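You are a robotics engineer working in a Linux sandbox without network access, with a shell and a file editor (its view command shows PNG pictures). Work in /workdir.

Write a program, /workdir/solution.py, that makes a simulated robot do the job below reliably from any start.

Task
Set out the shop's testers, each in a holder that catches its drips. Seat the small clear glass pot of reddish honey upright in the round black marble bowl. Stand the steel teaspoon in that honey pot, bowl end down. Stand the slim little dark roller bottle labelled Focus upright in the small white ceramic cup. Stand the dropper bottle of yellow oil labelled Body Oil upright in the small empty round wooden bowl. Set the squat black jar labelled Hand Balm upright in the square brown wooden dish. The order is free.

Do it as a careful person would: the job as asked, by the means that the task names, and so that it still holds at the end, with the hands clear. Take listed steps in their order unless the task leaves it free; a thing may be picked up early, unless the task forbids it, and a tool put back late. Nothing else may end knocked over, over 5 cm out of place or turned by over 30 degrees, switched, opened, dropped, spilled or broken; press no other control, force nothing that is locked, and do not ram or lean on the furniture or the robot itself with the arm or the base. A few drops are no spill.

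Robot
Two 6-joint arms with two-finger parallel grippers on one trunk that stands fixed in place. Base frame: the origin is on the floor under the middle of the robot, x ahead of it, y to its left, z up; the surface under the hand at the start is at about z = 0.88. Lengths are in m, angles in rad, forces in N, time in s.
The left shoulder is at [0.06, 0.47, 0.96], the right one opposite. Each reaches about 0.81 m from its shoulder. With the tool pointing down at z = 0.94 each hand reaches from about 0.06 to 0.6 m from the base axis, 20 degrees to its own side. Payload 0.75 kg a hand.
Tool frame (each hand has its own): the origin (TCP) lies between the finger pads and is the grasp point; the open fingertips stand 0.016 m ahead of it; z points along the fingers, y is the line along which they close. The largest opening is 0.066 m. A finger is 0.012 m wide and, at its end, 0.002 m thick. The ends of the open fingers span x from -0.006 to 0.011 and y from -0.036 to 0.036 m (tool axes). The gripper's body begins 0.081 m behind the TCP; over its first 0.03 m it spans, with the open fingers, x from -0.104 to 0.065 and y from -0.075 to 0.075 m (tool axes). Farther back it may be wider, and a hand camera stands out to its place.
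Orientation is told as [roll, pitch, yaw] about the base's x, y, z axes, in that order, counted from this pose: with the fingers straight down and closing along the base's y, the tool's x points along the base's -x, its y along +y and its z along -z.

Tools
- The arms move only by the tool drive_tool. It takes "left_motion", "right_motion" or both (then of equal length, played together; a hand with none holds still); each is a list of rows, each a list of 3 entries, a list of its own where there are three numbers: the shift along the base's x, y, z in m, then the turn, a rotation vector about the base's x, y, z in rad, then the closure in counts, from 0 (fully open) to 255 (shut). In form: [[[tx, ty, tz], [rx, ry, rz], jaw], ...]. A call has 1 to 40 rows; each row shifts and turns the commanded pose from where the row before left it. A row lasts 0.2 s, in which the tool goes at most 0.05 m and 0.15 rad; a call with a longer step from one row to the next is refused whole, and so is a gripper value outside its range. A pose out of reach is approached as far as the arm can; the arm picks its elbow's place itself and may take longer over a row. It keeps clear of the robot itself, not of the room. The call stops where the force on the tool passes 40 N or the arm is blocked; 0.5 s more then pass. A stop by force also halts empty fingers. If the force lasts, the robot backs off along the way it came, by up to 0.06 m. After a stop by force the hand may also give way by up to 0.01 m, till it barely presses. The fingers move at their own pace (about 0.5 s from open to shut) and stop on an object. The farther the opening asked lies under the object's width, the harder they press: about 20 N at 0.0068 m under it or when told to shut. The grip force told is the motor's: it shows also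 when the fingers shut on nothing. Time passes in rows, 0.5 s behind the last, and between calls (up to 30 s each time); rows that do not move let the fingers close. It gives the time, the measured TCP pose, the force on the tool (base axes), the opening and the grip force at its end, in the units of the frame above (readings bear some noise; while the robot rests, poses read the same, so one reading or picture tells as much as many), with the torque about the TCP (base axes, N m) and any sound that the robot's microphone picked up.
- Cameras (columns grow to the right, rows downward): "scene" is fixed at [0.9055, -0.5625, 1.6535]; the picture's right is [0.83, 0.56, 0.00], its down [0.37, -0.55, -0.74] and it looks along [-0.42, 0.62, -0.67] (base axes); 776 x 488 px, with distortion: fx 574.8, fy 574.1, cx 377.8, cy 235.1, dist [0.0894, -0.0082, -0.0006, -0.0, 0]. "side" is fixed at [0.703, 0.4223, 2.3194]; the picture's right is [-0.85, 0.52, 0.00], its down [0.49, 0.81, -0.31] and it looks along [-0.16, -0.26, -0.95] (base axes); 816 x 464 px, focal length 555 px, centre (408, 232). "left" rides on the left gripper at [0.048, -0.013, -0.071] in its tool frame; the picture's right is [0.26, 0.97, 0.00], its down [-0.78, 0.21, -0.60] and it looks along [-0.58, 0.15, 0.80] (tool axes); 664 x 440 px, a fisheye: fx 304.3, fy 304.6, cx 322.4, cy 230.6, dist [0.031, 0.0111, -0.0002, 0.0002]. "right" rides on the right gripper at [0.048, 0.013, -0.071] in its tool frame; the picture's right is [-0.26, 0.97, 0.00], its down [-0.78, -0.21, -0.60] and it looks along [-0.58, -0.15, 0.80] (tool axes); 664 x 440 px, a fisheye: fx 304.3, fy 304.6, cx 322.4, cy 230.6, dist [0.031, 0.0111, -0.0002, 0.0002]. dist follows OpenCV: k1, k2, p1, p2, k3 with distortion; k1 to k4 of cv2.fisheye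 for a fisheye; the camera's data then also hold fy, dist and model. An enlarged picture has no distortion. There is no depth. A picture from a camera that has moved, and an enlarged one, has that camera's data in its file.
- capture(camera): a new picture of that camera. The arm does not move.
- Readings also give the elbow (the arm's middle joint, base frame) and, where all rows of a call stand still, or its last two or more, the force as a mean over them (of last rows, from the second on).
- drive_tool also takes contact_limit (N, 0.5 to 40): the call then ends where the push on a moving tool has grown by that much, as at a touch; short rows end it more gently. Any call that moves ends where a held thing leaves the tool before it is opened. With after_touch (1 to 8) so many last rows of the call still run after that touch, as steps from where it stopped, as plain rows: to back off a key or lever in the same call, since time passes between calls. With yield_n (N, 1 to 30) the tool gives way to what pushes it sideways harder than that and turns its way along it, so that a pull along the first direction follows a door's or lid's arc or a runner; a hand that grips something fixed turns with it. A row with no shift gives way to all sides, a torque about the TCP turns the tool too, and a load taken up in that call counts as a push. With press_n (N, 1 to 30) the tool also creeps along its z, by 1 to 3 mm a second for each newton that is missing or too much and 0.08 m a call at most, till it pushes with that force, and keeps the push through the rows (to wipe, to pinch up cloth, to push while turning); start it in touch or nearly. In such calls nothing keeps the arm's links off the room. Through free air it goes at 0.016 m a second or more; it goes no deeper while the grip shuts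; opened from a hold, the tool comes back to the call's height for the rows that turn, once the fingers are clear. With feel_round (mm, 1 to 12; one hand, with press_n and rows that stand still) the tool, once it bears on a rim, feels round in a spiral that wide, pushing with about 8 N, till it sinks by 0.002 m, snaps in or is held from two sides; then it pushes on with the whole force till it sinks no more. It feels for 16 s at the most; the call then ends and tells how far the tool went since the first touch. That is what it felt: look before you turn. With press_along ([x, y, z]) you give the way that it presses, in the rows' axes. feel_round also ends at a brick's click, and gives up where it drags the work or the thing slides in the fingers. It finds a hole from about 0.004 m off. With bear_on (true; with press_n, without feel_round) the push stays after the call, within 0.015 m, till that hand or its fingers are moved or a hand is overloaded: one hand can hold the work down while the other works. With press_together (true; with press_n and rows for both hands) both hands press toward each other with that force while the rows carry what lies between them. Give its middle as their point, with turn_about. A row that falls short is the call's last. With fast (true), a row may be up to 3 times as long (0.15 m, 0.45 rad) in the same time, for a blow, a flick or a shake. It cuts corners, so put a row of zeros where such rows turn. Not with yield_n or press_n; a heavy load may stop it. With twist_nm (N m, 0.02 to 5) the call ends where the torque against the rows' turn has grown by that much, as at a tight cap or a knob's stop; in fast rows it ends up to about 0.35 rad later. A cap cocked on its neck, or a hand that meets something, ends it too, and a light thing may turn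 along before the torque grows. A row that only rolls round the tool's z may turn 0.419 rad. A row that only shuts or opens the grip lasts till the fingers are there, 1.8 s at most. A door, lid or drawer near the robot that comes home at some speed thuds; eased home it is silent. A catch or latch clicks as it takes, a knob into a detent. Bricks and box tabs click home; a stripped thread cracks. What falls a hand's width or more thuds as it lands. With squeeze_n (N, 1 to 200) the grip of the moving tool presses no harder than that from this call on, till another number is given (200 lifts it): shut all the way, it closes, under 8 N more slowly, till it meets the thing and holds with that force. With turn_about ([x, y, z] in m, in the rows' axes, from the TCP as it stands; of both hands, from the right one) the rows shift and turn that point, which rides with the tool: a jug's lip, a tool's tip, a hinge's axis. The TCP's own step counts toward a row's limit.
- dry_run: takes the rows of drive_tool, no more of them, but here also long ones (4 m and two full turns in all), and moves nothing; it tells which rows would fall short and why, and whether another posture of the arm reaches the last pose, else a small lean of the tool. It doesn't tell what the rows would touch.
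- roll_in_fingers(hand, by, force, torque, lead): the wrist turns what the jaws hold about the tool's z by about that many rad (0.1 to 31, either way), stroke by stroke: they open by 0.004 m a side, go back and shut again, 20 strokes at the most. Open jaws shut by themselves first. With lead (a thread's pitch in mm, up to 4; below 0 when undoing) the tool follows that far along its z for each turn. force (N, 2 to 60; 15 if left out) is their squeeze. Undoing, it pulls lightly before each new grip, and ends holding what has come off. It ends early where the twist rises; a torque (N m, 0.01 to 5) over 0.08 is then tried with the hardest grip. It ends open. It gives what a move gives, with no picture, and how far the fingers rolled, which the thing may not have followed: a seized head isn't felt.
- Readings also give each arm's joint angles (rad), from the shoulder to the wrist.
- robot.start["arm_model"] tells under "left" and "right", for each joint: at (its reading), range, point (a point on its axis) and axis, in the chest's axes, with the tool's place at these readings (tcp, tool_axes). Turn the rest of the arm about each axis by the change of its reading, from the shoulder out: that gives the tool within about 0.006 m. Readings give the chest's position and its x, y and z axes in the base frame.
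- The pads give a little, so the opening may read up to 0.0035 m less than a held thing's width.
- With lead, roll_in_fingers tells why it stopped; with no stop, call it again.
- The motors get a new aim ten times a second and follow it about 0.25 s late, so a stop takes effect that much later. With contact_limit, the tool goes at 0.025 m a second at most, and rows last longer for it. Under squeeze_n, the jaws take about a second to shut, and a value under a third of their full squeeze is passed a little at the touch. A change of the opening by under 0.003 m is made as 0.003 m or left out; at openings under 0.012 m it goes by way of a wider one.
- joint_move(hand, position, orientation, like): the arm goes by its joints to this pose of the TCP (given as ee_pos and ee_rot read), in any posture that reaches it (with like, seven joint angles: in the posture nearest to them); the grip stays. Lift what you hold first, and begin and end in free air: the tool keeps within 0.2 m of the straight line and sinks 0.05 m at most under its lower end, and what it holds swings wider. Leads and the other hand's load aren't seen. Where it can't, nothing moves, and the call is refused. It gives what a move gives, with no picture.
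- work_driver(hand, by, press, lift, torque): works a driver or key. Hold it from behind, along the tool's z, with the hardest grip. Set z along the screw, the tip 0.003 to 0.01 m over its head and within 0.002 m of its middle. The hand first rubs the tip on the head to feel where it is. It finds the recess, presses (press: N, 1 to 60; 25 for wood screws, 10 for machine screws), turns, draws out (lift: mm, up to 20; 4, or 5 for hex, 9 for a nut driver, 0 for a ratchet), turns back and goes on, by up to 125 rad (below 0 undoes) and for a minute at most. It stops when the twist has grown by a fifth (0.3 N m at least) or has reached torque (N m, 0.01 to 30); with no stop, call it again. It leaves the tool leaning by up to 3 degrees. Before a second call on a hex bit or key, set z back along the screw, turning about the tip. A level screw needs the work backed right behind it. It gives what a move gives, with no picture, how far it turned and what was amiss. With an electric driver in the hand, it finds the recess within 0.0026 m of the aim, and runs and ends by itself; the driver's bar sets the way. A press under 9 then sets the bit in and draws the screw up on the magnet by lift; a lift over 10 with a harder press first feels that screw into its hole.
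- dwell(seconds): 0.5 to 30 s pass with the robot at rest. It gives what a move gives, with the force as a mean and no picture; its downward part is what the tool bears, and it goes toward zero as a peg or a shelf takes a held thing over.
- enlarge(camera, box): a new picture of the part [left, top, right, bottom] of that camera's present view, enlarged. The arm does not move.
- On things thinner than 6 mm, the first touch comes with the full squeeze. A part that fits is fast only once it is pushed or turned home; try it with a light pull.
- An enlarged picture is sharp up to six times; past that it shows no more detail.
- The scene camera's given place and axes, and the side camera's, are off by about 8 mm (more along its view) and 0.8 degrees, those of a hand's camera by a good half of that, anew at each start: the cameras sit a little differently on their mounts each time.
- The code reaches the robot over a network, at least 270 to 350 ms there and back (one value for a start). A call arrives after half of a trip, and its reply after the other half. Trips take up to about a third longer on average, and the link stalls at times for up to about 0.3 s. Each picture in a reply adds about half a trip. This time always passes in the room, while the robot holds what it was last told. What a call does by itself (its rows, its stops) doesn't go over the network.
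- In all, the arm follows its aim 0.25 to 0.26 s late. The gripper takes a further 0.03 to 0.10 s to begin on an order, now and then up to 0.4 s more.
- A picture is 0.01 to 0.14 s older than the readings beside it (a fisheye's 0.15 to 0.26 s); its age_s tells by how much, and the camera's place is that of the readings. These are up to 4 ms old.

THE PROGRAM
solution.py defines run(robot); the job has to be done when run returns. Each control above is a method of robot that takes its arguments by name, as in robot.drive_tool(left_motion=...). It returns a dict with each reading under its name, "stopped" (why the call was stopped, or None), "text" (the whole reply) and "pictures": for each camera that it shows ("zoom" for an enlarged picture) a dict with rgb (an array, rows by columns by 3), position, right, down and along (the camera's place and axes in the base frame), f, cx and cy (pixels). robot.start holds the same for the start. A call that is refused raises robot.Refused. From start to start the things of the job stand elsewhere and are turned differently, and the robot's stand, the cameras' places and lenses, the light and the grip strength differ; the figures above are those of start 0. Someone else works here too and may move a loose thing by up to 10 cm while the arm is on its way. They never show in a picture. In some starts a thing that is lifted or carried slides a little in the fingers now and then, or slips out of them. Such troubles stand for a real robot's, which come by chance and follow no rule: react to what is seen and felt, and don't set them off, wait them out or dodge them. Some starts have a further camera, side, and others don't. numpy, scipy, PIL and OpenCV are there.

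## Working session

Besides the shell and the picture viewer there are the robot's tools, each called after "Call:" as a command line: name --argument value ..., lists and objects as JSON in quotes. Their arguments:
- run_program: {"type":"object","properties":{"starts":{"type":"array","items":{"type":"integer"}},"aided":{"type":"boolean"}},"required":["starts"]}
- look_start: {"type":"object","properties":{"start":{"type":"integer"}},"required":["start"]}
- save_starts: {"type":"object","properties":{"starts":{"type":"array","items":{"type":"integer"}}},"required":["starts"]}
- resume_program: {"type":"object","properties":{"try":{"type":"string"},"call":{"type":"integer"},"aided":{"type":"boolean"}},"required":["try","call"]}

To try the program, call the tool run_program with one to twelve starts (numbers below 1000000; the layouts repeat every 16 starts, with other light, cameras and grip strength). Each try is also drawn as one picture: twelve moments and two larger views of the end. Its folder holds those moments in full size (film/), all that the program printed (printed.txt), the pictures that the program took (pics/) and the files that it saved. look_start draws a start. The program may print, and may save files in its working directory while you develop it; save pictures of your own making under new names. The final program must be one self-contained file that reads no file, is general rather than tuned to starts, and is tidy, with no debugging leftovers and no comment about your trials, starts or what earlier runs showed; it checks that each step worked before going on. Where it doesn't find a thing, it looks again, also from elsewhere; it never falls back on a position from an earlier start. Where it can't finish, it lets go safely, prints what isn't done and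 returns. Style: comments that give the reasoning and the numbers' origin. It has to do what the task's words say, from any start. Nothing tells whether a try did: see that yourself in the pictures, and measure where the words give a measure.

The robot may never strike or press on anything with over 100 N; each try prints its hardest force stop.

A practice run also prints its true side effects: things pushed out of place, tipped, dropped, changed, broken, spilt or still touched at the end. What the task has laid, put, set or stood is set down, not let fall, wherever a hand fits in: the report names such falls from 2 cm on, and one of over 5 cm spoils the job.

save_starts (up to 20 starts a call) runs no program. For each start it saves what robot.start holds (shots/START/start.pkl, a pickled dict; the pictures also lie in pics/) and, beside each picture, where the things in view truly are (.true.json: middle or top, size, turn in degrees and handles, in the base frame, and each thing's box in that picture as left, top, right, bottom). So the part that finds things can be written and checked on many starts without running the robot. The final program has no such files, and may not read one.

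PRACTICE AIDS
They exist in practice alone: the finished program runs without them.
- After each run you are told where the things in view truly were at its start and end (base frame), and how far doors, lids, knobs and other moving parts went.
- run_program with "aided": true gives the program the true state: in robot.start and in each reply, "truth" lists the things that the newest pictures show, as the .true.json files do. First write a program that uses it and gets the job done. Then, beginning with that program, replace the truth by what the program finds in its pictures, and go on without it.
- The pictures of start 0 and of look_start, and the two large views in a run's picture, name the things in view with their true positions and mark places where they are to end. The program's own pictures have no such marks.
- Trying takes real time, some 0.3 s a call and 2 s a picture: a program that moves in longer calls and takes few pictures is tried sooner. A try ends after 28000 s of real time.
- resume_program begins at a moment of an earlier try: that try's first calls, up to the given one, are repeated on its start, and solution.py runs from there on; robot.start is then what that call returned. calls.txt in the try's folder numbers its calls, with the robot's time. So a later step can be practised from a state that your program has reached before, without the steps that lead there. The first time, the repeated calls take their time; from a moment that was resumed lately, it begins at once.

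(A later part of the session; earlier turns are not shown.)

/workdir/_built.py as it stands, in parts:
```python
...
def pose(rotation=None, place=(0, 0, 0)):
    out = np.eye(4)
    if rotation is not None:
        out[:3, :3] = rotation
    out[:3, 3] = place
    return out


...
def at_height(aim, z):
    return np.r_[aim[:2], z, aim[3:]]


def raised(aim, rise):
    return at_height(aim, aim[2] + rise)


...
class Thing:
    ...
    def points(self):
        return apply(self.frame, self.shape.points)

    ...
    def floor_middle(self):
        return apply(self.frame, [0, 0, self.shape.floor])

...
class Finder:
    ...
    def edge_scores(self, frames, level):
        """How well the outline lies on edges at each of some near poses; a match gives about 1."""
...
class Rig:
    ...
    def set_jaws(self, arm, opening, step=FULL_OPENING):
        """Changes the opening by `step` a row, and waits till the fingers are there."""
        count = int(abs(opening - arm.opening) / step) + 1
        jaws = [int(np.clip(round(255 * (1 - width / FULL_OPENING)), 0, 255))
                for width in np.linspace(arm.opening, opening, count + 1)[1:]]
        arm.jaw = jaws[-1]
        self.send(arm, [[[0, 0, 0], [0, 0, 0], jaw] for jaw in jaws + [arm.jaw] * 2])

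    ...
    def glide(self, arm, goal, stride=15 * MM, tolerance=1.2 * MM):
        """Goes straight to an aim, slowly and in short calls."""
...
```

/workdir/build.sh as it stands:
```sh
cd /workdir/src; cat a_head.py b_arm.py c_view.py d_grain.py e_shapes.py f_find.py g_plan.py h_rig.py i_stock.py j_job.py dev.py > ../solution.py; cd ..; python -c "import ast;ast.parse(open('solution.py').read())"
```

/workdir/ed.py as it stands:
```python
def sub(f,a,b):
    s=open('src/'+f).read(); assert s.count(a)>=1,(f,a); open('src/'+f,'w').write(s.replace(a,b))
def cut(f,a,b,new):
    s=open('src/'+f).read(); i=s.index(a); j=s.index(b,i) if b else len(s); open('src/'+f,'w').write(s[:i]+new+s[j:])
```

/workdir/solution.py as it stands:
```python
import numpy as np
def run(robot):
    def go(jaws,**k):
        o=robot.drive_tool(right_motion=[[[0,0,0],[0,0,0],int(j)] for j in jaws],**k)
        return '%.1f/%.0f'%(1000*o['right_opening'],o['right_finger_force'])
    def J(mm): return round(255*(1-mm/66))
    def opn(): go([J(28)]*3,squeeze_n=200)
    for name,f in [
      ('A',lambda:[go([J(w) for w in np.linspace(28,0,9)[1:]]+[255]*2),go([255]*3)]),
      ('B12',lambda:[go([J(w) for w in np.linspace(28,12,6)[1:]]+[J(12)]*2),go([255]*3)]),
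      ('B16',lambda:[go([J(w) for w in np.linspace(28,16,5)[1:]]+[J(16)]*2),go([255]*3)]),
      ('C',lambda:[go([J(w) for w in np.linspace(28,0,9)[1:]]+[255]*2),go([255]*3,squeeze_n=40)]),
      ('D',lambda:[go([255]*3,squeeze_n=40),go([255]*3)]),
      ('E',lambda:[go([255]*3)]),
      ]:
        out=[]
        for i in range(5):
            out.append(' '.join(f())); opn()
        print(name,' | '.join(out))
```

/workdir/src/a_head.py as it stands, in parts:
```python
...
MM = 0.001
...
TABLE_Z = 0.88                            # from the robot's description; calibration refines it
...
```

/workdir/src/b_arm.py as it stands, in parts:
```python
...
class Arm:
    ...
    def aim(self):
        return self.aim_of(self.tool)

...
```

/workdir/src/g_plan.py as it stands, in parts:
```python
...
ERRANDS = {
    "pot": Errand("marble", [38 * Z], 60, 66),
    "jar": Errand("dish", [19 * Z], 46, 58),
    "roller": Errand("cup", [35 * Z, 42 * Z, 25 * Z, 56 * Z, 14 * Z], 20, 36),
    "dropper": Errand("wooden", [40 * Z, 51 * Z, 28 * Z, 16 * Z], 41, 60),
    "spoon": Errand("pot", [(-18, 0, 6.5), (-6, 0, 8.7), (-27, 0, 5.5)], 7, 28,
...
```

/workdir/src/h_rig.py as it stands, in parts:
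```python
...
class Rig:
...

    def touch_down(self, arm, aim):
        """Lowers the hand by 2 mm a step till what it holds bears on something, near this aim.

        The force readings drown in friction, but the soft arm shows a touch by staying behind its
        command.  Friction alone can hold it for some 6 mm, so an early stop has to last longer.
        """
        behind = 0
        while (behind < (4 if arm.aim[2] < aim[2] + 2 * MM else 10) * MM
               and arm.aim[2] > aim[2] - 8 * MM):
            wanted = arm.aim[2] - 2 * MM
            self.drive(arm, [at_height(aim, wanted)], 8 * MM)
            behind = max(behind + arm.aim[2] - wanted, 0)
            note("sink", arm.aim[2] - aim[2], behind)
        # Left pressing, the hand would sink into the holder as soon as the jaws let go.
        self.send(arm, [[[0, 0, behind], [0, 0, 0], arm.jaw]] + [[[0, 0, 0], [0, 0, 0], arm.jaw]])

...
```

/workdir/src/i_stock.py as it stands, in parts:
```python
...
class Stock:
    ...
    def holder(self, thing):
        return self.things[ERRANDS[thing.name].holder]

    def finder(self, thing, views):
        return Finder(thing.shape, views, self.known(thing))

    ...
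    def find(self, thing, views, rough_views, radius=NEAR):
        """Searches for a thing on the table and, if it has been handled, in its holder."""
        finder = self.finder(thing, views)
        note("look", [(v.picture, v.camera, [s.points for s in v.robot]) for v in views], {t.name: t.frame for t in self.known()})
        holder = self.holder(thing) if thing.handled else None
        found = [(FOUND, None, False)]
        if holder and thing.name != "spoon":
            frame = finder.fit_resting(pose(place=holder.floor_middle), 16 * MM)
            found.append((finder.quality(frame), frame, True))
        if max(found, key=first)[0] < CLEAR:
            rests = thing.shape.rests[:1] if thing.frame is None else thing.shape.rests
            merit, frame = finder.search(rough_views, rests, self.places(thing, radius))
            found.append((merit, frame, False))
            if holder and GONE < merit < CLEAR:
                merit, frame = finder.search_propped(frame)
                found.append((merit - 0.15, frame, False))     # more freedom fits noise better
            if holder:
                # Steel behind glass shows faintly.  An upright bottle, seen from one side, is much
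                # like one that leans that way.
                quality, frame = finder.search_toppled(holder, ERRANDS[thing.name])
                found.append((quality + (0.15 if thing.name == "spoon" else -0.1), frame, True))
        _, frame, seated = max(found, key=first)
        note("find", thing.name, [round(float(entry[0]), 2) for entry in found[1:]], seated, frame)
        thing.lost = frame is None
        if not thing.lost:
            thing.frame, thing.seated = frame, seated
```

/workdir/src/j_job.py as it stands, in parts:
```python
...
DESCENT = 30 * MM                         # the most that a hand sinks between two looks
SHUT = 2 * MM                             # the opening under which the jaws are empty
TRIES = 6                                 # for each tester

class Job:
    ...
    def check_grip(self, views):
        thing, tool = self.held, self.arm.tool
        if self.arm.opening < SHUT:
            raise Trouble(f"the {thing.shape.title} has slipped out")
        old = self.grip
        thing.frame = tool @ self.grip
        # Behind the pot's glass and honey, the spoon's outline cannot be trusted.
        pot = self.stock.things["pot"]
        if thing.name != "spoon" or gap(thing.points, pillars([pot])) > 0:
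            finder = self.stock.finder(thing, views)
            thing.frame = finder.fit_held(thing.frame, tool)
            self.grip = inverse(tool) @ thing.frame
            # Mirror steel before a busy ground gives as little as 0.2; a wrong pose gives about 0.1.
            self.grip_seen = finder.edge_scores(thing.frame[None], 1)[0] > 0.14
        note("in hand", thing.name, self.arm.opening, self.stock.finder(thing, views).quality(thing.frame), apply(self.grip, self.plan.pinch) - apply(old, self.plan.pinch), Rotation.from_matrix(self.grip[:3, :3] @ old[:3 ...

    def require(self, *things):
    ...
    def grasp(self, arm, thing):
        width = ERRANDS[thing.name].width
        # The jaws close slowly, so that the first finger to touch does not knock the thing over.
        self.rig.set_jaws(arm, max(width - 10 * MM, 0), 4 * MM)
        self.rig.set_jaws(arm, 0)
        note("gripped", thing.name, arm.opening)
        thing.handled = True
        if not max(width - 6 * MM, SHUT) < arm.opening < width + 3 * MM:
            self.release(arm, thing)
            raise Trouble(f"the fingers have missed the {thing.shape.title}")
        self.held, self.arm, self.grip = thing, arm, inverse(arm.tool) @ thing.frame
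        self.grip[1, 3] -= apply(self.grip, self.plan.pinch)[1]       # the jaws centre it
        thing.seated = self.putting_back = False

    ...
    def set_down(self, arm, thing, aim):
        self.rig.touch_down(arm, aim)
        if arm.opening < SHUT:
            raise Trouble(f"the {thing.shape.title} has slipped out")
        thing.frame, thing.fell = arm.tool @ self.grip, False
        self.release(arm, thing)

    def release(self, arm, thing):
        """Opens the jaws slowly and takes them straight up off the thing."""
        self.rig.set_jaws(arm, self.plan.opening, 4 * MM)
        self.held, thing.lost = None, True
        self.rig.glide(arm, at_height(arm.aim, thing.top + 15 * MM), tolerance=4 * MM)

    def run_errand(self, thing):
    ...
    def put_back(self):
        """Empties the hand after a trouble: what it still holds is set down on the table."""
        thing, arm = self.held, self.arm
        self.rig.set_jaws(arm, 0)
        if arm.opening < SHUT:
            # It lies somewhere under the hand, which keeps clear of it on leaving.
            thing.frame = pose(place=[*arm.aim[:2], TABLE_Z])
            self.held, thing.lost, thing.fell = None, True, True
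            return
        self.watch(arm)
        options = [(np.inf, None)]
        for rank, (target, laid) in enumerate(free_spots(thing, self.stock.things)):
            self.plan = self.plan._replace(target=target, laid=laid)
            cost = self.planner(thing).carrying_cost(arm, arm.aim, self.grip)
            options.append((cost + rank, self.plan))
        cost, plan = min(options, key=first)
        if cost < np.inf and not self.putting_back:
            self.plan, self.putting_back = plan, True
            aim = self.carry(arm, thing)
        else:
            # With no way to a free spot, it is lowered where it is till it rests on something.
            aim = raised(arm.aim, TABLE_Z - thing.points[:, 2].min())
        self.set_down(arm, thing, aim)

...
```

```bash
cd /workdir && python - <<'E'
from ed import *
sub('j_job.py','''SHUT = 2 * MM                             # the opening under which the jaws are empty
''','''SHUT = 0.5 * MM                           # empty jaws read 0, the spoon's thin way reads 1.8 mm
''')
sub('j_job.py','''        self.rig.set_jaws(arm, max(width - 10 * MM, 0), 4 * MM)
        self.rig.set_jaws(arm, 0)
''','''        # The last step is a long one: near shut, a short one may be left out and the grip is weak.
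        self.rig.set_jaws(arm, max(width - 10 * MM, 14 * MM), 4 * MM)
        self.rig.set_jaws(arm, 0)
''')
sub('j_job.py','''        if not max(width - 6 * MM, SHUT) < arm.opening < width + 3 * MM:
''','''        if not max(width - 6 * MM, width / 2) < arm.opening < width + 3 * MM:
''')
sub('j_job.py','''            # Mirror steel before a busy ground gives as little as 0.2; a wrong pose gives about 0.1.
            self.grip_seen = finder.edge_scores(thing.frame[None], 1)[0] > 0.14
''','''            # Mirror steel before a busy ground gives as little as 0.2; a wrong pose gives about 0.1.
            self.grip_seen = (finder.edge_scores(thing.frame[None], 1)[0] > 0.14
                              and self.arm.opening > ERRANDS[thing.name].width / 2)
''')
sub('j_job.py','''        self.rig.glide(arm, at_height(arm.aim, thing.top + 15 * MM), tolerance=4 * MM)
''','''        self.rig.glide(arm, raised(arm.aim, max(thing.top + 15 * MM - arm.aim[2], 0)),
                       tolerance=4 * MM)
''')
sub('j_job.py','''            # It lies somewhere under the hand, which keeps clear of it on leaving.
            thing.frame = pose(place=[*arm.aim[:2], TABLE_Z])
            self.held, thing.lost, thing.fell = None, True, True
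            return
''','''            # It has fallen, and may even stand between the fingers: they leave as if it did.
            thing.frame, thing.fell = arm.tool @ self.grip, True
            thing.frame[2, 3] += self.plan.target.floor_middle[2] - thing.points[:, 2].min()
            self.release(arm, thing)
            return
''')
sub('i_stock.py','''        holder = self.holder(thing) if thing.handled else None
''','''        holder = self.holder(thing) if thing.handled and not self.holder(thing).lost else None
''')
E
sh build.sh; cat src/drop.py; cat src/d_grain.py
```

```text
# ======== practice-only: lets each tester go once, to test the recovery ========
_init=Job.__init__
def _job(self,robot):
    _init(self,robot); rig=self.rig; drive=rig.drive
    rng=np.random.default_rng(int(abs(robot.start['left_ee_pos'][0]+robot.start['right_ee_pos'][1])*1e4))
    left={n:int(rng.integers(2,10)) for n in ERRANDS}
    def dropping(arm,way,step):
        drive(arm,way,step)
        if self.held and arm is self.arm:
            left[self.held.name]-=1
            if left[self.held.name]==0:
                note('dropped',self.held.name,(apply(arm.tool@self.grip,self.held.shape.points)[:,2].min()-TABLE_Z),arm.aim[:2])
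                rig.set_jaws(arm,min(FULL_OPENING,ERRANDS[self.held.name].width+12*MM))
                rig.send(arm,[[[0,0,.03],[0,0,0],arm.jaw]]*3)
                rig.set_jaws(arm,0)
                raise Trouble('test drop')
    rig.drive=dropping
Job.__init__=_job
# ---------------------------------------------------------------------------------------------
# The table's grain as a map
# ---------------------------------------------------------------------------------------------

MAP_X = np.arange(0.17, 0.78, MM)
MAP_Y = np.arange(-0.62, 0.56, MM)


def map_points(cells):
    return np.c_[MAP_X[0] + cells[:, 0] * MM, MAP_Y[0] + cells[:, 1] * MM,
                 np.full(len(cells), TABLE_Z)]


def on_table(camera, rays):
    directions = rays @ camera[:3, :3].T
    return camera[:3, 3] + directions * ((TABLE_Z - camera[2, 3]) / directions[:, 2:])


def grain(view, camera):
    """The wood's fine pattern laid flat at 1 mm a cell, and a mask of where it is seen."""
    wood = cv2.morphologyEx(np.uint8(view.wood * view.without([])), cv2.MORPH_CLOSE, np.ones((3, 3)))
    wood = cv2.erode(wood, np.ones((5, 5), np.uint8), borderValue=0)
    shade = blur(np.log(view.rgb[..., :2].mean(-1, dtype=np.float32) + 8), 0.7)

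    # The mapping is smooth, so every 4th cell is projected and the rest interpolated.
    xs, ys = MAP_X[0] + (np.arange(0, len(MAP_X), 4) + 1.5) * MM, \
        MAP_Y[0] + (np.arange(0, len(MAP_Y), 4) + 1.5) * MM
    points = grid(xs, ys, [TABLE_Z]).reshape(len(xs), len(ys), 3)
    steep = unit(camera[:3, 3] - points)[..., 2]
    coarse = np.dstack([view.pixels(apply(inverse(camera), points)), steep]).astype(np.float32)
    fine = cv2.resize(coarse, None, fx=4, fy=4)[:len(MAP_X), :len(MAP_Y)]
    flat = lookup(np.dstack([shade, wood.astype(np.float32)]), fine[..., :2])
    # Seen at under 18 degrees the grain is smeared out.
    mask = ((flat[..., 1] > 0.99) & (fine[..., 2] > np.sin(18 * DEG))).astype(np.float32)

    def mean(image, sigma):
        return blur(image * mask, sigma) / (blur(mask, sigma) + 1e-4)

    # A band of 1 to 3.5 mm drops noise, shadows and sheen; its strength is then evened out.
    band = mean(flat[..., 0], 1) - mean(flat[..., 0], 3.5)
    return band / np.sqrt(mean(band * band, 5) + 0.008**2) * mask, mask


class TableMap:
    """The grain as the fixed cameras see it; any picture of the table can be located on it."""

    def __init__(self, views):
        total = weight = 0
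        for view in views:
            pattern, mask = grain(view, view.camera)
            total, weight = total + pattern, weight + mask
        self.pattern = total / np.maximum(weight, 1)
        self.mask = np.minimum(weight, 1)

    def matches(self, view, camera, half, search):
        """Rays of the view's patches (2 * half mm wide) and the map points that they match."""
        pattern, mask = grain(view, camera)
        size = (2 * half + 1,) * 2
        usable = (cv2.blur(mask, size) > 0.7) & (cv2.blur(self.mask, size) > 0.4)
        padded = np.pad(self.pattern, search)
        found = []
        for i, j in grid(*(np.arange(half, n - half, half) for n in mask.shape)):
            if not usable[i, j]:
                continue
            patch = pattern[i - half:i + half + 1, j - half:j + half + 1]
            window = padded[i - half:i + half + 1 + 2 * search, j - half:j + half + 1 + 2 * search]
            score = cv2.matchTemplate(window, patch, cv2.TM_CCORR) / (np.sum(patch**2) + 1e-6)
            a, b = np.unravel_index(score.argmax(), score.shape)
            if score[a, b] > 0.3 and 0 < a < 2 * search and 0 < b < 2 * search:
                found.append([i, j, i - search + a + summit(score[a - 1:a + 2, b]),
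                              j - search + b + summit(score[a, b - 1:b + 2])])
        found = np.reshape(found, (-1, 4))
        return unit(apply(inverse(camera), map_points(found[:, :2]))), map_points(found[:, 2:])

    def locate(self, views, doubt_turn, doubt_shift):
        """Corrects the camera pose that these views share, whose likely errors are given.

        Returns the agreeing rays and map points, or None where too little of the table is seen.
        """
        guess = views[0].camera
        doubt = np.repeat([doubt_turn, doubt_shift], 3)
        change = np.zeros(6)
        passes = [(16, 10, 2 * MM), (12, 4, MM)]      # half patch, search, tolerance
        if doubt_turn > 0.5 * DEG:
            passes.insert(0, (18, 50, 5 * MM))
        for half, search, tolerance in passes:
            camera = nudged(guess, change)
            rays, points = map(np.vstack, zip(*(self.matches(view, camera, half, search)
                                                for view in views)))
            if len(rays) < 15:
                return None
            if search > 10:
                change[:3], agree = consensus_turn(camera, rays, points)
                rays, points = rays[agree], points[agree]

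            def misfit(trial):
                # The grain runs along y, so a patch is placed twice as well in x.
                error = on_table(nudged(guess, trial), rays) - points
                return np.r_[(error[:, :2] / [tolerance / 2, tolerance]).ravel(), trial / doubt]

            change = least_squares(misfit, change, loss="cauchy", x_scale=doubt).x
        camera = nudged(guess, change)
        agree = np.linalg.norm(on_table(camera, rays) - points, axis=1) < MM
        if agree.sum() < max(15, 0.22 * len(agree)):  # by chance, 6 in 100 would agree
            return None
        for view in views:
            view.camera = camera
        return rays[agree], points[agree]


def summit(three):
    """Where the parabola through three samples peaks, counted from the middle one."""
    return 0.5 * (three[0] - three[2]) / (three[0] - 2 * three[1] + three[2] - 1e-9)


def consensus_turn(camera, rays, points):
    """The turn of the camera that most matches agree with, tried on pairs of them."""
    seen, wanted = rays @ camera[:3, :3].T, unit(points - camera[:3, 3])
    best, most = np.zeros(3), np.zeros(len(rays), bool)
    for pair in np.random.default_rng(0).integers(len(rays), size=(200, 2)):
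        u, _, vt = np.linalg.svd(wanted[pair].T @ seen[pair])
        rotation = u @ np.diag([1, 1, np.linalg.det(u @ vt)]) @ vt
        agree = np.linalg.norm(seen @ rotation.T - wanted, axis=1) < 1.1 * DEG
        if agree.sum() > most.sum():
            best, most = Rotation.from_matrix(rotation).as_rotvec(), agree
    return best, most


# Outline of the end of an open finger as its own camera sees it: up the outer edge, across the
# tip and back down the inner edge (tool frame, mm; fitted to pictures at several openings).
FINGER_OUTLINE = np.array([[15.9, 48.6, -20], [8.7, 33, 16], [-1.6, 32.8, 16],
                           [-13.6, 35.9, -20]]) * MM


def finger_edges(arm, views):
    """Points of the open fingers' outline, with their pixel places and normals in the views.

    The fingers stay put in the picture while the background changes, so the views are pooled.
    """
    points, tangents = [], []
    for side in (1, -1):
        corners = FINGER_OUTLINE * [1, side, 1]
        for a, b, count in zip(corners, corners[1:], (10, 4, 10)):
            points.append(np.linspace(a, b, count + 2)[1:-1])
            tangents.append(np.tile(side * unit(b - a), (count, 1)))
    points, tangents = np.vstack(points), np.vstack(tangents)
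    lens, to_camera = views[0], inverse(arm.given_mount)
    along = unit(lens.pixels(apply(to_camera, points + MM * tangents))
                 - lens.pixels(apply(to_camera, points)))
    outward = along[:, ::-1] * [-1, 1]
    # The fingers are dark grey; the background is brown or bright in most of the views.
    background = np.mean([np.clip(np.maximum((rgb[..., 0] - rgb[..., 2] - 8) / 20,
                                             (rgb[..., 1] - 90) / 40), 0, 1)
                          for rgb in (blur(v.rgb.astype(np.float32), 1) for v in views)], 0)
    steps = np.arange(-11, 12) * MM                   # over three times the mount's usual error
    trials = lens.pixels(apply(to_camera, points - grid(steps, steps, steps)[:, None]))
    contrast = lookup(background, trials + 2.5 * outward) - lookup(background, trials - 2.5 * outward)
    rough = trials[contrast.sum(1).argmax()]
    red = blur(np.mean([v.rgb[..., 0] for v in views], 0).astype(np.float32), 0.7)
    across = rough[:, None] + np.arange(-4, 4.1, 0.25)[:, None] * outward[:, None]
    rise = lookup(red, across + 0.7 * outward[:, None]) - lookup(red, across - 0.7 * outward[:, None])
    return points, across[np.arange(len(points)), rise.argmax(1)], outward


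def fit_calibration(arms, scene, shots):
    """Fits joint offsets, camera mounts and the table's height; returns the scene camera's pose.

    Each shot is (arm, view, rays, map points).  A map point is really a ray of the scene camera,
    so that camera's pose is fitted too.  The priors are the errors that the description gives.
    """
    arm_doubt = np.r_[[1.5 * DEG] * 6, [0.3 * DEG] * 3, [3 * MM] * 3, [MM] * 3]
    doubt = np.r_[[0.6 * DEG] * 3, [7 * MM] * 3, 3 * MM, arm_doubt, arm_doubt]
    sights = []
    for arm, view, rays, points in shots:
        some = np.linspace(0, len(rays) - 1, min(len(rays), 80)).astype(int)
        joints = arm.joints(given_pose(view.picture) @ inverse(arm.given_mount))
        sights.append((arm, joints, rays[some], unit(apply(inverse(scene), points[some]))))
    fingers = []
    for arm in arms:
        views = [view for owner, view, _, _ in shots if owner is arm]
        fingers.append((arm, views[0], *finger_edges(arm, views)))

    def adopt(values):
        for arm, own in zip(arms, values[7:].reshape(2, -1)):
            arm.offsets = own[:6]
            arm.mount = nudged(arm.given_mount, own[6:12])
            arm.trim = pose(place=own[12:] + [0, 0, values[6]])
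        return nudged(scene, values[:6])

    def misfit(values):
        fixed = adopt(values)
        errors = [values / doubt]
        # Matches in one picture share their errors, so each counts as if it were 2 mm off.
        for arm, joints, rays, scene_rays in sights:
            camera = arm.trim @ arm.chain(joints + arm.offsets)[2] @ arm.mount
            gap = on_table(camera, rays) - on_table(fixed, scene_rays)
            errors.append(gap[:, :2].ravel() / (2 * MM))
        for arm, lens, points, pixels, normals in fingers:
            gap = lens.pixels(apply(inverse(arm.mount), points)) - pixels
            errors.append(np.sum(gap * normals, 1) / 0.7)
        return np.concatenate(errors)

    rough = least_squares(misfit, np.zeros(len(doubt)), x_scale=doubt).x
    return adopt(least_squares(misfit, rough, x_scale=doubt, loss="soft_l1", f_scale=2).x)
```

Call:
run_program --starts '[45,46,47,50,41,36]'

```text
start 45: the program ran to its end; ended at 671 s after 457 calls; force stops 0; side effects: none; picture: runs/013_start45/film.png
truly, at the start (base frame, m): glass honey pot middle [0.318, 0.041, 0.914], turned 1.0 degrees; black marble bowl top [0.5, 0.0, 0.899], turned -90.0 degrees; roller bottle middle [0.33, -0.12, 0.909], turned -90.0 degrees; cup top [0.504, -0.145, 0.885], turned 82.0 degrees; dropper bottle middle [0.34, 0.13, 0.923], turned -90.0 degrees; small bowl top [0.436, 0.263, 0.887], turned 77.0 degrees; hand balm jar middle [0.31, -0.23, 0.899], turned -90.0 degrees; square wooden dish top [0.463, -0.284, 0.886], turned 107.0 degrees; teaspoon middle [0.283, -0.104, 0.887], turned -93.0 degrees; honey pot top [0.318, 0.041, 0.885], turned 1.0 degrees; carved pedestal tray middle [0.811, 0.241, 0.984], turned -120.0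 degrees; dropper cap middle [0.34, 0.13, 0.944], turned -90.0 degrees; small black cap middle [0.33, -0.12, 0.94], turned -90.0 degrees; salve jar lid middle [0.31, -0.23, 0.915], turned -90.0 degrees; square wooden dish middle [0.463, -0.284, 0.89], turned 107.0 degrees; white ceramic cup middle [0.504, -0.145, 0.9], turned 82.0 degrees
truly, at the end (base frame, m): glass honey pot middle [0.499, -0.002, 0.933], turned -16.0 degrees; black marble bowl top [0.5, 0.0, 0.899], turned -90.0 degrees; roller bottle middle [0.504, -0.145, 0.914], turned -107.0 degrees; cup top [0.504, -0.145, 0.885], turned 82.0 degrees; dropper bottle middle [0.435, 0.264, 0.93], turned -68.0 degrees; small bowl top [0.436, 0.263, 0.887], turned 77.0 degrees; hand balm jar middle [0.463, -0.285, 0.905], turned -108.0 degrees; square wooden dish top [0.463, -0.284, 0.886], turned 107.0 degrees; teaspoon middle [0.512, 0.015, 0.959], turned -120.0 degrees; honey pot top [0.499, -0.002, 0.904], turned -16.0 degrees; carved pedestal tray middle [0.811, 0.241, 0.984], turned -120.0 degrees; dropper cap middle [0.435, 0.264, 0.951], turned -68.0 degrees; small wooden bowl middle [0.436, 0.263, 0.901], turned 77.0 degrees; salve jar lid middle [0.463, -0.285, 0.921], turned -109.0 degrees; square wooden dish middle [0.463, -0.284, 0.89], turned 107.0 degrees; small black cap middle [0.504, -0.145, 0.945], turned -107.0 degrees
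Looking again: the teaspoon has been moved.
All five testers stand in their holders.

start 46: the program ran to its end; ended at 678 s after 424 calls; force stops 0; side effects: none; picture: runs/013_start46/film.png
truly, at the start (base frame, m): glass honey pot middle [0.36, -0.036, 0.914], turned 90.0 degrees; black marble bowl top [0.493, 0.007, 0.899], turned 95.0 degrees; roller bottle middle [0.33, -0.12, 0.909], turned -90.0 degrees; cup top [0.405, -0.153, 0.885], turned -38.0 degrees; dropper bottle middle [0.34, 0.13, 0.923], turned -90.0 degrees; small bowl top [0.468, 0.225, 0.887], turned 3.0 degrees; hand balm jar middle [0.31, -0.23, 0.899], turned -90.0 degrees; square wooden dish top [0.317, -0.332, 0.886], turned -129.0 degrees; teaspoon middle [0.268, -0.064, 0.887], turned -100.0 degrees; honey pot top [0.36, -0.036, 0.885], turned 90.0 degrees; carved pedestal tray middle [0.811, 0.241, 0.984], turned -120.0 degrees; dropper cap middle [0.34, 0.13, 0.944], turned -90.0 degrees; salve jar lid middle [0.31, -0.23, 0.915], turned -90.0 degrees; small black cap middle [0.33, -0.12, 0.94], turned -90.0 degrees; white ceramic cup middle [0.405, -0.153, 0.9], turned -38.0 degrees; square wooden dish middle [0.317, -0.332, 0.89], turned -129.0 degrees
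truly, at the end (base frame, m): glass honey pot middle [0.492, 0.007, 0.933], turned 94.0 degrees; black marble bowl top [0.493, 0.007, 0.899], turned 95.0 degrees; roller bottle middle [0.406, -0.152, 0.914], turned -101.0 degrees; cup top [0.405, -0.153, 0.885], turned -38.0 degrees; dropper bottle middle [0.466, 0.225, 0.93], turned -67.0 degrees; small bowl top [0.468, 0.225, 0.887], turned 3.0 degrees; hand balm jar middle [0.317, -0.333, 0.905], turned -146.0 degrees; square wooden dish top [0.317, -0.332, 0.886], turned -129.0 degrees; teaspoon middle [0.507, 0.021, 0.959], turned -132.0 degrees; honey pot top [0.492, 0.007, 0.904], turned 94.0 degrees; carved pedestal tray middle [0.811, 0.241, 0.984], turned -120.0 degrees; salve jar lid middle [0.317, -0.333, 0.921], turned -146.0 degrees; square wooden dish middle [0.317, -0.332, 0.89], turned -129.0 degrees; small black cap middle [0.406, -0.152, 0.945], turned -101.0 degrees; white ceramic cup middle [0.405, -0.153, 0.9], turned -38.0 degrees; dropper cap middle [0.466, 0.225, 0.951], turned -67.0 degrees
All five testers stand in their holders.

start 47: the program ran to its end; ended at 687 s after 437 calls; force stops 0; side effects: none; picture: runs/013_start47/film.png
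truly, at the start (base frame, m): glass honey pot middle [0.343, -0.001, 0.914], turned -123.0 degrees; black marble bowl top [0.557, -0.068, 0.899], turned -83.0 degrees; roller bottle middle [0.38, -0.17, 0.909], turned -90.0 degrees; cup top [0.465, -0.218, 0.885], turned -5.0 degrees; dropper bottle middle [0.39, 0.08, 0.923], turned -90.0 degrees; small bowl top [0.514, 0.135, 0.887], turned 124.0 degrees; hand balm jar middle [0.36, -0.28, 0.899], turned -90.0 degrees; square wooden dish top [0.418, -0.426, 0.886], turned -159.0 degrees; teaspoon middle [0.36, -0.116, 0.887], turned -166.0 degrees; honey pot top [0.343, -0.001, 0.885], turned -123.0 degrees; carved pedestal tray middle [0.861, 0.191, 0.984], turned -120.0 degrees; dropper cap middle [0.39, 0.08, 0.944], turned -90.0 degrees; small black cap middle [0.38, -0.17, 0.94], turned -90.0 degrees; salve jar lid middle [0.36, -0.28, 0.915], turned -90.0 degrees; white ceramic cup middle [0.465, -0.218, 0.9], turned -5.0 degrees; small wooden bowl middle [0.514, 0.135, 0.901], turned 124.0 degrees
truly, at the end (base frame, m): glass honey pot middle [0.557, -0.067, 0.933], turned -143.0 degrees; black marble bowl top [0.557, -0.068, 0.899], turned -83.0 degrees; roller bottle middle [0.462, -0.218, 0.914], turned -112.0 degrees; cup top [0.465, -0.218, 0.885], turned -5.0 degrees; dropper bottle middle [0.513, 0.135, 0.93], turned -77.0 degrees; small bowl top [0.514, 0.135, 0.887], turned 124.0 degrees; hand balm jar middle [0.416, -0.426, 0.905], turned -116.0 degrees; square wooden dish top [0.418, -0.426, 0.886], turned -159.0 degrees; teaspoon middle [0.569, -0.05, 0.959], turned -127.0 degrees; honey pot top [0.557, -0.067, 0.904], turned -143.0 degrees; carved pedestal tray middle [0.861, 0.191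, 0.984], turned -120.0 degrees; small black cap middle [0.462, -0.218, 0.945], turned -112.0 degrees; white ceramic cup middle [0.465, -0.218, 0.9], turned -5.0 degrees; salve jar lid middle [0.416, -0.426, 0.921], turned -116.0 degrees; dropper cap middle [0.513, 0.135, 0.951], turned -77.0 degrees; square wooden dish middle [0.418, -0.426, 0.89], turned -159.0 degrees
All five testers stand in their holders.

start 50: the program ran to its end; ended at 678 s after 429 calls; force stops 0; side effects: none; picture: runs/013_start50/film.png
truly, at the start (base frame, m): glass honey pot middle [0.317, 0.05, 0.914], turned -112.0 degrees; black marble bowl top [0.476, 0.011, 0.899], turned -99.0 degrees; roller bottle middle [0.33, -0.12, 0.909], turned -90.0 degrees; cup top [0.449, -0.163, 0.885], turned 17.0 degrees; dropper bottle middle [0.34, 0.13, 0.923], turned -90.0 degrees; small bowl top [0.444, 0.217, 0.887], turned 35.0 degrees; hand balm jar middle [0.31, -0.23, 0.899], turned -90.0 degrees; square wooden dish top [0.373, -0.374, 0.886], turned -91.0 degrees; teaspoon middle [0.306, -0.065, 0.887], turned 177.0 degrees; honey pot top [0.317, 0.05, 0.885], turned -112.0 degrees; carved pedestal tray middle [0.811, 0.241, 0.984], turned -120.0 degrees; dropper cap middle [0.34, 0.13, 0.944], turned -90.0 degrees; small black cap middle [0.33, -0.12, 0.94], turned -90.0 degrees; salve jar lid middle [0.31, -0.23, 0.915], turned -90.0 degrees; black marble bowl middle [0.476, 0.011, 0.902], turned -99.0 degrees; white ceramic cup middle [0.449, -0.163, 0.9], turned 17.0 degrees
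truly, at the end (base frame, m): glass honey pot middle [0.466, 0.011, 0.933], turned -129.0 degrees; black marble bowl top [0.476, 0.011, 0.899], turned -99.0 degrees; roller bottle middle [0.449, -0.162, 0.914], turned -121.0 degrees; cup top [0.449, -0.163, 0.885], turned 17.0 degrees; dropper bottle middle [0.446, 0.216, 0.93], turned -73.0 degrees; small bowl top [0.444, 0.217, 0.887], turned 35.0 degrees; hand balm jar middle [0.373, -0.373, 0.905], turned -116.0 degrees; square wooden dish top [0.373, -0.374, 0.886], turned -91.0 degrees; teaspoon middle [0.485, 0.019, 0.962], turned -171.0 degrees; honey pot top [0.466, 0.011, 0.904], turned -129.0 degrees; carved pedestal tray middle [0.811, 0.241, 0.984], turned -120.0 degrees; dropper cap middle [0.446, 0.216, 0.951], turned -73.0 degrees; salve jar lid middle [0.373, -0.373, 0.921], turned -116.0 degrees; small black cap middle [0.449, -0.162, 0.945], turned -121.0 degrees; square wooden dish middle [0.373, -0.374, 0.89], turned -91.0 degrees; small wooden bowl middle [0.444, 0.217, 0.901], turned 35.0 degrees
All five testers stand in their holders.

start 41: the program ran to its end; ended at 720 s after 433 calls; force stops 0; side effects: none; picture: runs/013_start41/film.png
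truly, at the start (base frame, m): glass honey pot middle [0.339, 0.085, 0.914], turned 72.0 degrees; black marble bowl top [0.463, 0.053, 0.899], turned 89.0 degrees; roller bottle middle [0.33, -0.07, 0.909], turned -90.0 degrees; cup top [0.408, -0.108, 0.885], turned -143.0 degrees; dropper bottle middle [0.34, 0.18, 0.923], turned -90.0 degrees; small bowl top [0.451, 0.208, 0.887], turned -75.0 degrees; hand balm jar middle [0.31, -0.18, 0.899], turned -90.0 degrees; square wooden dish top [0.412, -0.314, 0.886], turned 104.0 degrees; teaspoon middle [0.305, 0.007, 0.887], turned 0.0 degrees; honey pot top [0.339, 0.085, 0.885], turned 72.0 degrees; carved pedestal tray middle [0.811, 0.291, 0.984], turned -120.0 degrees; small black cap middle [0.33, -0.07, 0.94], turned -90.0 degrees; dropper cap middle [0.34, 0.18, 0.944], turned -90.0 degrees; salve jar lid middle [0.31, -0.18, 0.915], turned -90.0 degrees; white ceramic cup middle [0.408, -0.108, 0.9], turned -143.0 degrees; small wooden bowl middle [0.451, 0.208, 0.901], turned -75.0 degrees
truly, at the end (base frame, m): glass honey pot middle [0.463, 0.053, 0.933], turned 10.0 degrees; black marble bowl top [0.463, 0.053, 0.899], turned 89.0 degrees; roller bottle middle [0.407, -0.108, 0.914], turned -101.0 degrees; cup top [0.408, -0.108, 0.885], turned -143.0 degrees; dropper bottle middle [0.449, 0.208, 0.93], turned -78.0 degrees; small bowl top [0.451, 0.208, 0.887], turned -75.0 degrees; hand balm jar middle [0.412, -0.314, 0.905], turned -115.0 degrees; square wooden dish top [0.412, -0.314, 0.886], turned 104.0 degrees; teaspoon middle [0.478, 0.039, 0.959], turned 134.0 degrees; honey pot top [0.463, 0.053, 0.904], turned 10.0 degrees; carved pedestal tray middle [0.811, 0.291, 0.984], turned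 -120.0 degrees; small black cap middle [0.407, -0.108, 0.945], turned -101.0 degrees; dropper cap middle [0.449, 0.208, 0.951], turned -78.0 degrees; salve jar lid middle [0.412, -0.314, 0.921], turned -115.0 degrees; white ceramic cup middle [0.408, -0.108, 0.9], turned -143.0 degrees; square wooden dish middle [0.412, -0.314, 0.89], turned 104.0 degrees
All five testers stand in their holders.

start 36: the program ran to its end; ended at 688 s after 427 calls; force stops 0; side effects: none; picture: runs/013_start36/film.png
truly, at the start (base frame, m): glass honey pot middle [0.364, 0.015, 0.914], turned 52.0 degrees; black marble bowl top [0.512, 0.056, 0.899], turned 69.0 degrees; roller bottle middle [0.33, -0.12, 0.909], turned -90.0 degrees; cup top [0.417, -0.146, 0.885], turned 96.0 degrees; dropper bottle middle [0.34, 0.13, 0.923], turned -90.0 degrees; small bowl top [0.385, 0.236, 0.887], turned -34.0 degrees; hand balm jar middle [0.31, -0.23, 0.899], turned -90.0 degrees; square wooden dish top [0.468, -0.35, 0.886], turned -11.0 degrees; teaspoon middle [0.271, -0.04, 0.887], turned -108.0 degrees; honey pot top [0.364, 0.015, 0.885], turned 52.0 degrees; carved pedestal tray middle [0.811, 0.241, 0.984], turned -120.0 degrees; dropper cap middle [0.34, 0.13, 0.944], turned -90.0 degrees; small black cap middle [0.33, -0.12, 0.94], turned -90.0 degrees; salve jar lid middle [0.31, -0.23, 0.915], turned -90.0 degrees; white ceramic cup middle [0.417, -0.146, 0.9], turned 96.0 degrees; small wooden bowl middle [0.385, 0.236, 0.901], turned -34.0 degrees
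truly, at the end (base frame, m): glass honey pot middle [0.512, 0.057, 0.933], turned 15.0 degrees; black marble bowl top [0.512, 0.056, 0.899], turned 69.0 degrees; roller bottle middle [0.417, -0.145, 0.914], turned -101.0 degrees; cup top [0.417, -0.146, 0.885], turned 96.0 degrees; dropper bottle middle [0.384, 0.237, 0.93], turned -57.0 degrees; small bowl top [0.385, 0.236, 0.887], turned -34.0 degrees; hand balm jar middle [0.469, -0.349, 0.905], turned -117.0 degrees; square wooden dish top [0.468, -0.35, 0.886], turned -11.0 degrees; teaspoon middle [0.528, 0.07, 0.959], turned -148.0 degrees; honey pot top [0.512, 0.057, 0.904], turned 15.0 degrees; carved pedestal tray middle [0.811, 0.241, 0.984], turned -120.0 degrees; dropper cap middle [0.384, 0.237, 0.951], turned -57.0 degrees; small black cap middle [0.417, -0.145, 0.945], turned -101.0 degrees; small wooden bowl middle [0.385, 0.236, 0.901], turned -34.0 degrees; white ceramic cup middle [0.417, -0.146, 0.9], turned 96.0 degrees; salve jar lid middle [0.469, -0.349, 0.921], turned -117.0 degrees
truly, parts that move: right pine drawer slides from 0 (shut) to 100 (open) mm: 90 at the start, 90 to 90 on the way, 90 at the end
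All five testers stand in their holders.
```

```bash
cd /workdir; python sm.py 013 2>&1 | grep -v "^ .*\(pot\|jar\|rol\|dro\) [lr] [0-9.]* q[0-9]* q[0-9]* q[0-9]*\( q[0-9]*\)* sink" | cut -c1-220; python lg.py 013_start50 "in hand,trouble,plan,gripped,sink,find,drive,follow" 375 415 | grep -v "follow \(mar\|cup\|woo\|dis\|jar\|dro\|rol\)" | cut -c1-170;  python lg.py 013_start50 "find" 90 110
```

```text
013_start36 True shots 10  mar89 cup118 woo76 dis67 pot76 jar100 dro68 rol112 spo101
  329 spo r 6.2 q79 q45 q34 q29 q36 sink -6.1 Fspo[0.23, 0.08, 0.68]
  max err [ 3.  4. 10.] trim fails 1 max trim 2.0
013_start41 True shots 10  mar96 cup120 woo86 dis73 pot73 jar113 dro83 rol115 spo95
  333 spo l 6.2 q78 q42 q36 q32 q36 sink -5.6 Fspo[0.27, -0.03, 0.82]
  max err [3. 3. 6.] trim fails 0 max trim 3.1
013_start45 True shots 10  mar97 cup115 woo85 dis65 pot91 jar103 dro80 rol95 spo104
  320 spo r [354 moved spoon 0.93] !!354 the teaspoon has been moved
  364 spo r 6.1 q61 q40 q29 q34 q19 sink -2.6 Fspo[0.13, 0.69]
  max err [3. 3. 7.] trim fails 0 max trim 1.7
013_start46 True shots 10  mar104 cup123 woo83 dis58 pot81 jar90 dro76 rol101 spo99
  327 spo r 6.3 q64 q48 q42 q35 q29 sink -6.0 Fspo[0.25, 0.06, 0.9]
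  max err [3. 3. 8.] trim fails 0 max trim 1.6
013_start47 True shots 10  mar98 cup126 woo80 dis64 pot85 jar94 dro83 rol109 spo111
  335 spo r 6.0 q73 q37 q28 q35 q33 sink -1.1 Fspo[0.29, 0.24, 0.83]
  max err [4. 4. 8.] trim fails 0 max trim 3.0
013_start50 True shots 9  mar105 cup121 woo80 dis76 pot80 jar106 dro79 rol108 spo109
  36 pot r 58.3 q89 q98(@81 o55.4 s9 r0) q91 q94 sink -0.4 Fpot[1.06]
  181 rol r [205 moved spoon 0.80] 17.2 q78 q76 q77 q65 sink 0.9 Frol[1.02]
  326 spo r 5.9 q48(@377 o5.9 s2 r-5) q29(@384 o5.9 s1 r6) q17 q20 q16 sink -3.8 Fspo[0.3, 0.23, 0.58]
  max err [3. 3. 8.] trim fails 4 max trim 2.7
377 in hand spoon 5.9 q0.48 [-0.6  0.   2.4] -4.6
377 follow pot 1.00 1.07 [ 0.  -0.7  0. ]
378 drv r 2 [374. -83. 932.] err [ 0.3 -0.1 -0.7] [-0.  -0.1] F [-2. -2. -9.]
379 drv r 14 [418. -47. 974.] err [-0.3 -0.3  1. ] [-0.2 -0.1] F [ 8. 11. -1.]
380 drv r 13 [ 463.  -12. 1035.] err [ 1.1  1.4 -1.7] [0.2 0.1] F [-4. -7.  0.]
381 drv r 9 [ 501.   19. 1083.] err [-0.   0.4  0.9] [-0.3 -0.2] F [2. 4. 6.]
384 in hand spoon 5.9 q0.29 [ 0.9 -0.  -0.9] 5.6
384 follow pot* 1.00 1.09 [ 0.  -0.7  0. ]
385 drv r 9 [ 502.   19. 1084.] err [ 1.2 -0.2 -1.1] [-0.1  0.1] F [12. 22.  1.]
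386 drv r 2 [ 502.   19. 1084.] err [-0.1  0.7 -1.2] [0.1 0. ] F [14. 22.  1.]
387 drv r 7 [ 502.   19. 1069.] err [-1.1 -0.8  1.6] [ 0. -0.] F [3. 4. 6.]
388 drv r 3 [ 502.   19. 1054.] err [-0.6 -0.  -0.7] [-0.1 -0.1] F [3. 4. 6.]
391 in hand spoon 5.9 q0.17 [-0. -0.  0.] 0.0
391 follow pot* 0.94 1.14 [-0.3  0.3  0. ]
392 drv r 3 [ 500.   19. 1042.] err [1.7 0.6 3.3] [-0.   0.1] F [0. 4. 6.]
393 drv r 3 [ 501.   19. 1032.] err [ 0.6 -0.6 -0.3] [-0.1  0. ] F [2. 5. 6.]
394 drv r 3 [ 501.   19. 1022.] err [-0.2  0.6  0.2] [ 0.1 -0.2] F [2. 4. 5.]
397 in hand spoon 5.9 q0.20 [0. 0. 0.] 0.0
397 follow pot* 0.90 1.06 [-0.4  0.   0. ]
398 drv r 3 [ 501.   19. 1009.] err [1.1 1.  0.6] [0.2 0. ] F [1. 3. 5.]
399 drv r 4 [501.  19. 998.] err [ 0.4 -1.3 -1. ] [0.  0.1] F [4. 4. 5.]
402 in hand spoon 5.9 q0.16 [0. 0. 0.] 0.0
402 follow pot* 0.87 0.99 [ 0.1 -0.6  0. ]
403 drv r 3 [501.  18. 994.] err [ 0.1  1.6 -0.6] [ 0.3 -0.2] F [ -9. -13.   1.]
403 sink 6.1 0.0
404 drv r 3 [501.  18. 992.] err [ 0.6 -1.  -0.3] [-0.3 -0.2] F [4. 5. 5.]
404 sink 3.8 0.0
405 drv r 3 [501.  18. 990.] err [ 0.8  0.3 -0.9] [-0.2  0.2] F [0. 2. 5.]
405 sink 0.9 0.0
406 drv r 2 [501.  18. 987.] err [0.2 0.4 1.1] [-0.1  0.2] F [2. 5. 6.]
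406 sink -0.0 1.1
407 drv r 2 [501.  18. 986.] err [-0.9  0.5  0.5] [0.2 0.2] F [4. 7. 5.]
407 sink -1.6 1.6
408 drv r 3 [501.  18. 984.] err [-0.4  0.9  0.6] [ 0.1 -0.3] F [-10. -17.   1.]
408 sink -2.9 2.2
409 drv r 3 [501.  18. 983.] err [1.  1.  1.7] [0.4 0.1] F [5. 8. 7.]
409 sink -3.3 3.9
410 drv r 3 [501.  18. 982.] err [ 1.4 -2.1  1.5] [-0.4  0.2] F [7. 5. 6.]
410 sink -3.8 5.3
413 drv r 7 [498.  17. 995.] err [-1.3  1.6  0.2] [0.3 0. ] F [-3. -2. -9.]
414 drv r 4 [ 498.   17. 1009.] err [0.1 0.3 0.4] [0.2 0.2] F [-1. -2. -8.]
415 drv r 3 [ 498.   17. 1024.] err [-0.3 -0.1  0.1] [0.  0.1] F [-1. -2. -9.]
105 find pot [1.06] True [478.   12.7 899. ]
```

```bash
cd /workdir && python - <<'E'
from ed import *
sub('h_rig.py','''    def touch_down(self, arm, aim):
        """Lowers the hand by 2 mm a step till what it holds bears on something, near this aim.
''','''    def touch_down(self, arm, aim, beyond):
        """Lowers the hand by 2 mm a step till its load bears on something, at most `beyond` the aim.
''')
sub('h_rig.py','''               and arm.aim[2] > aim[2] - 8 * MM):''','''               and arm.aim[2] > aim[2] - beyond):''')
sub('j_job.py','''        self.rig.touch_down(arm, aim)
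''','''        # Pressed on, the leaning spoon would swing in the fingers and push the pot aside.
        self.rig.touch_down(arm, aim, 0 if self.plan.target.name == "pot" else 8 * MM)
''')
E
sh build.sh; cat src/drop.py >> solution.py
```

```text
(no output)
```

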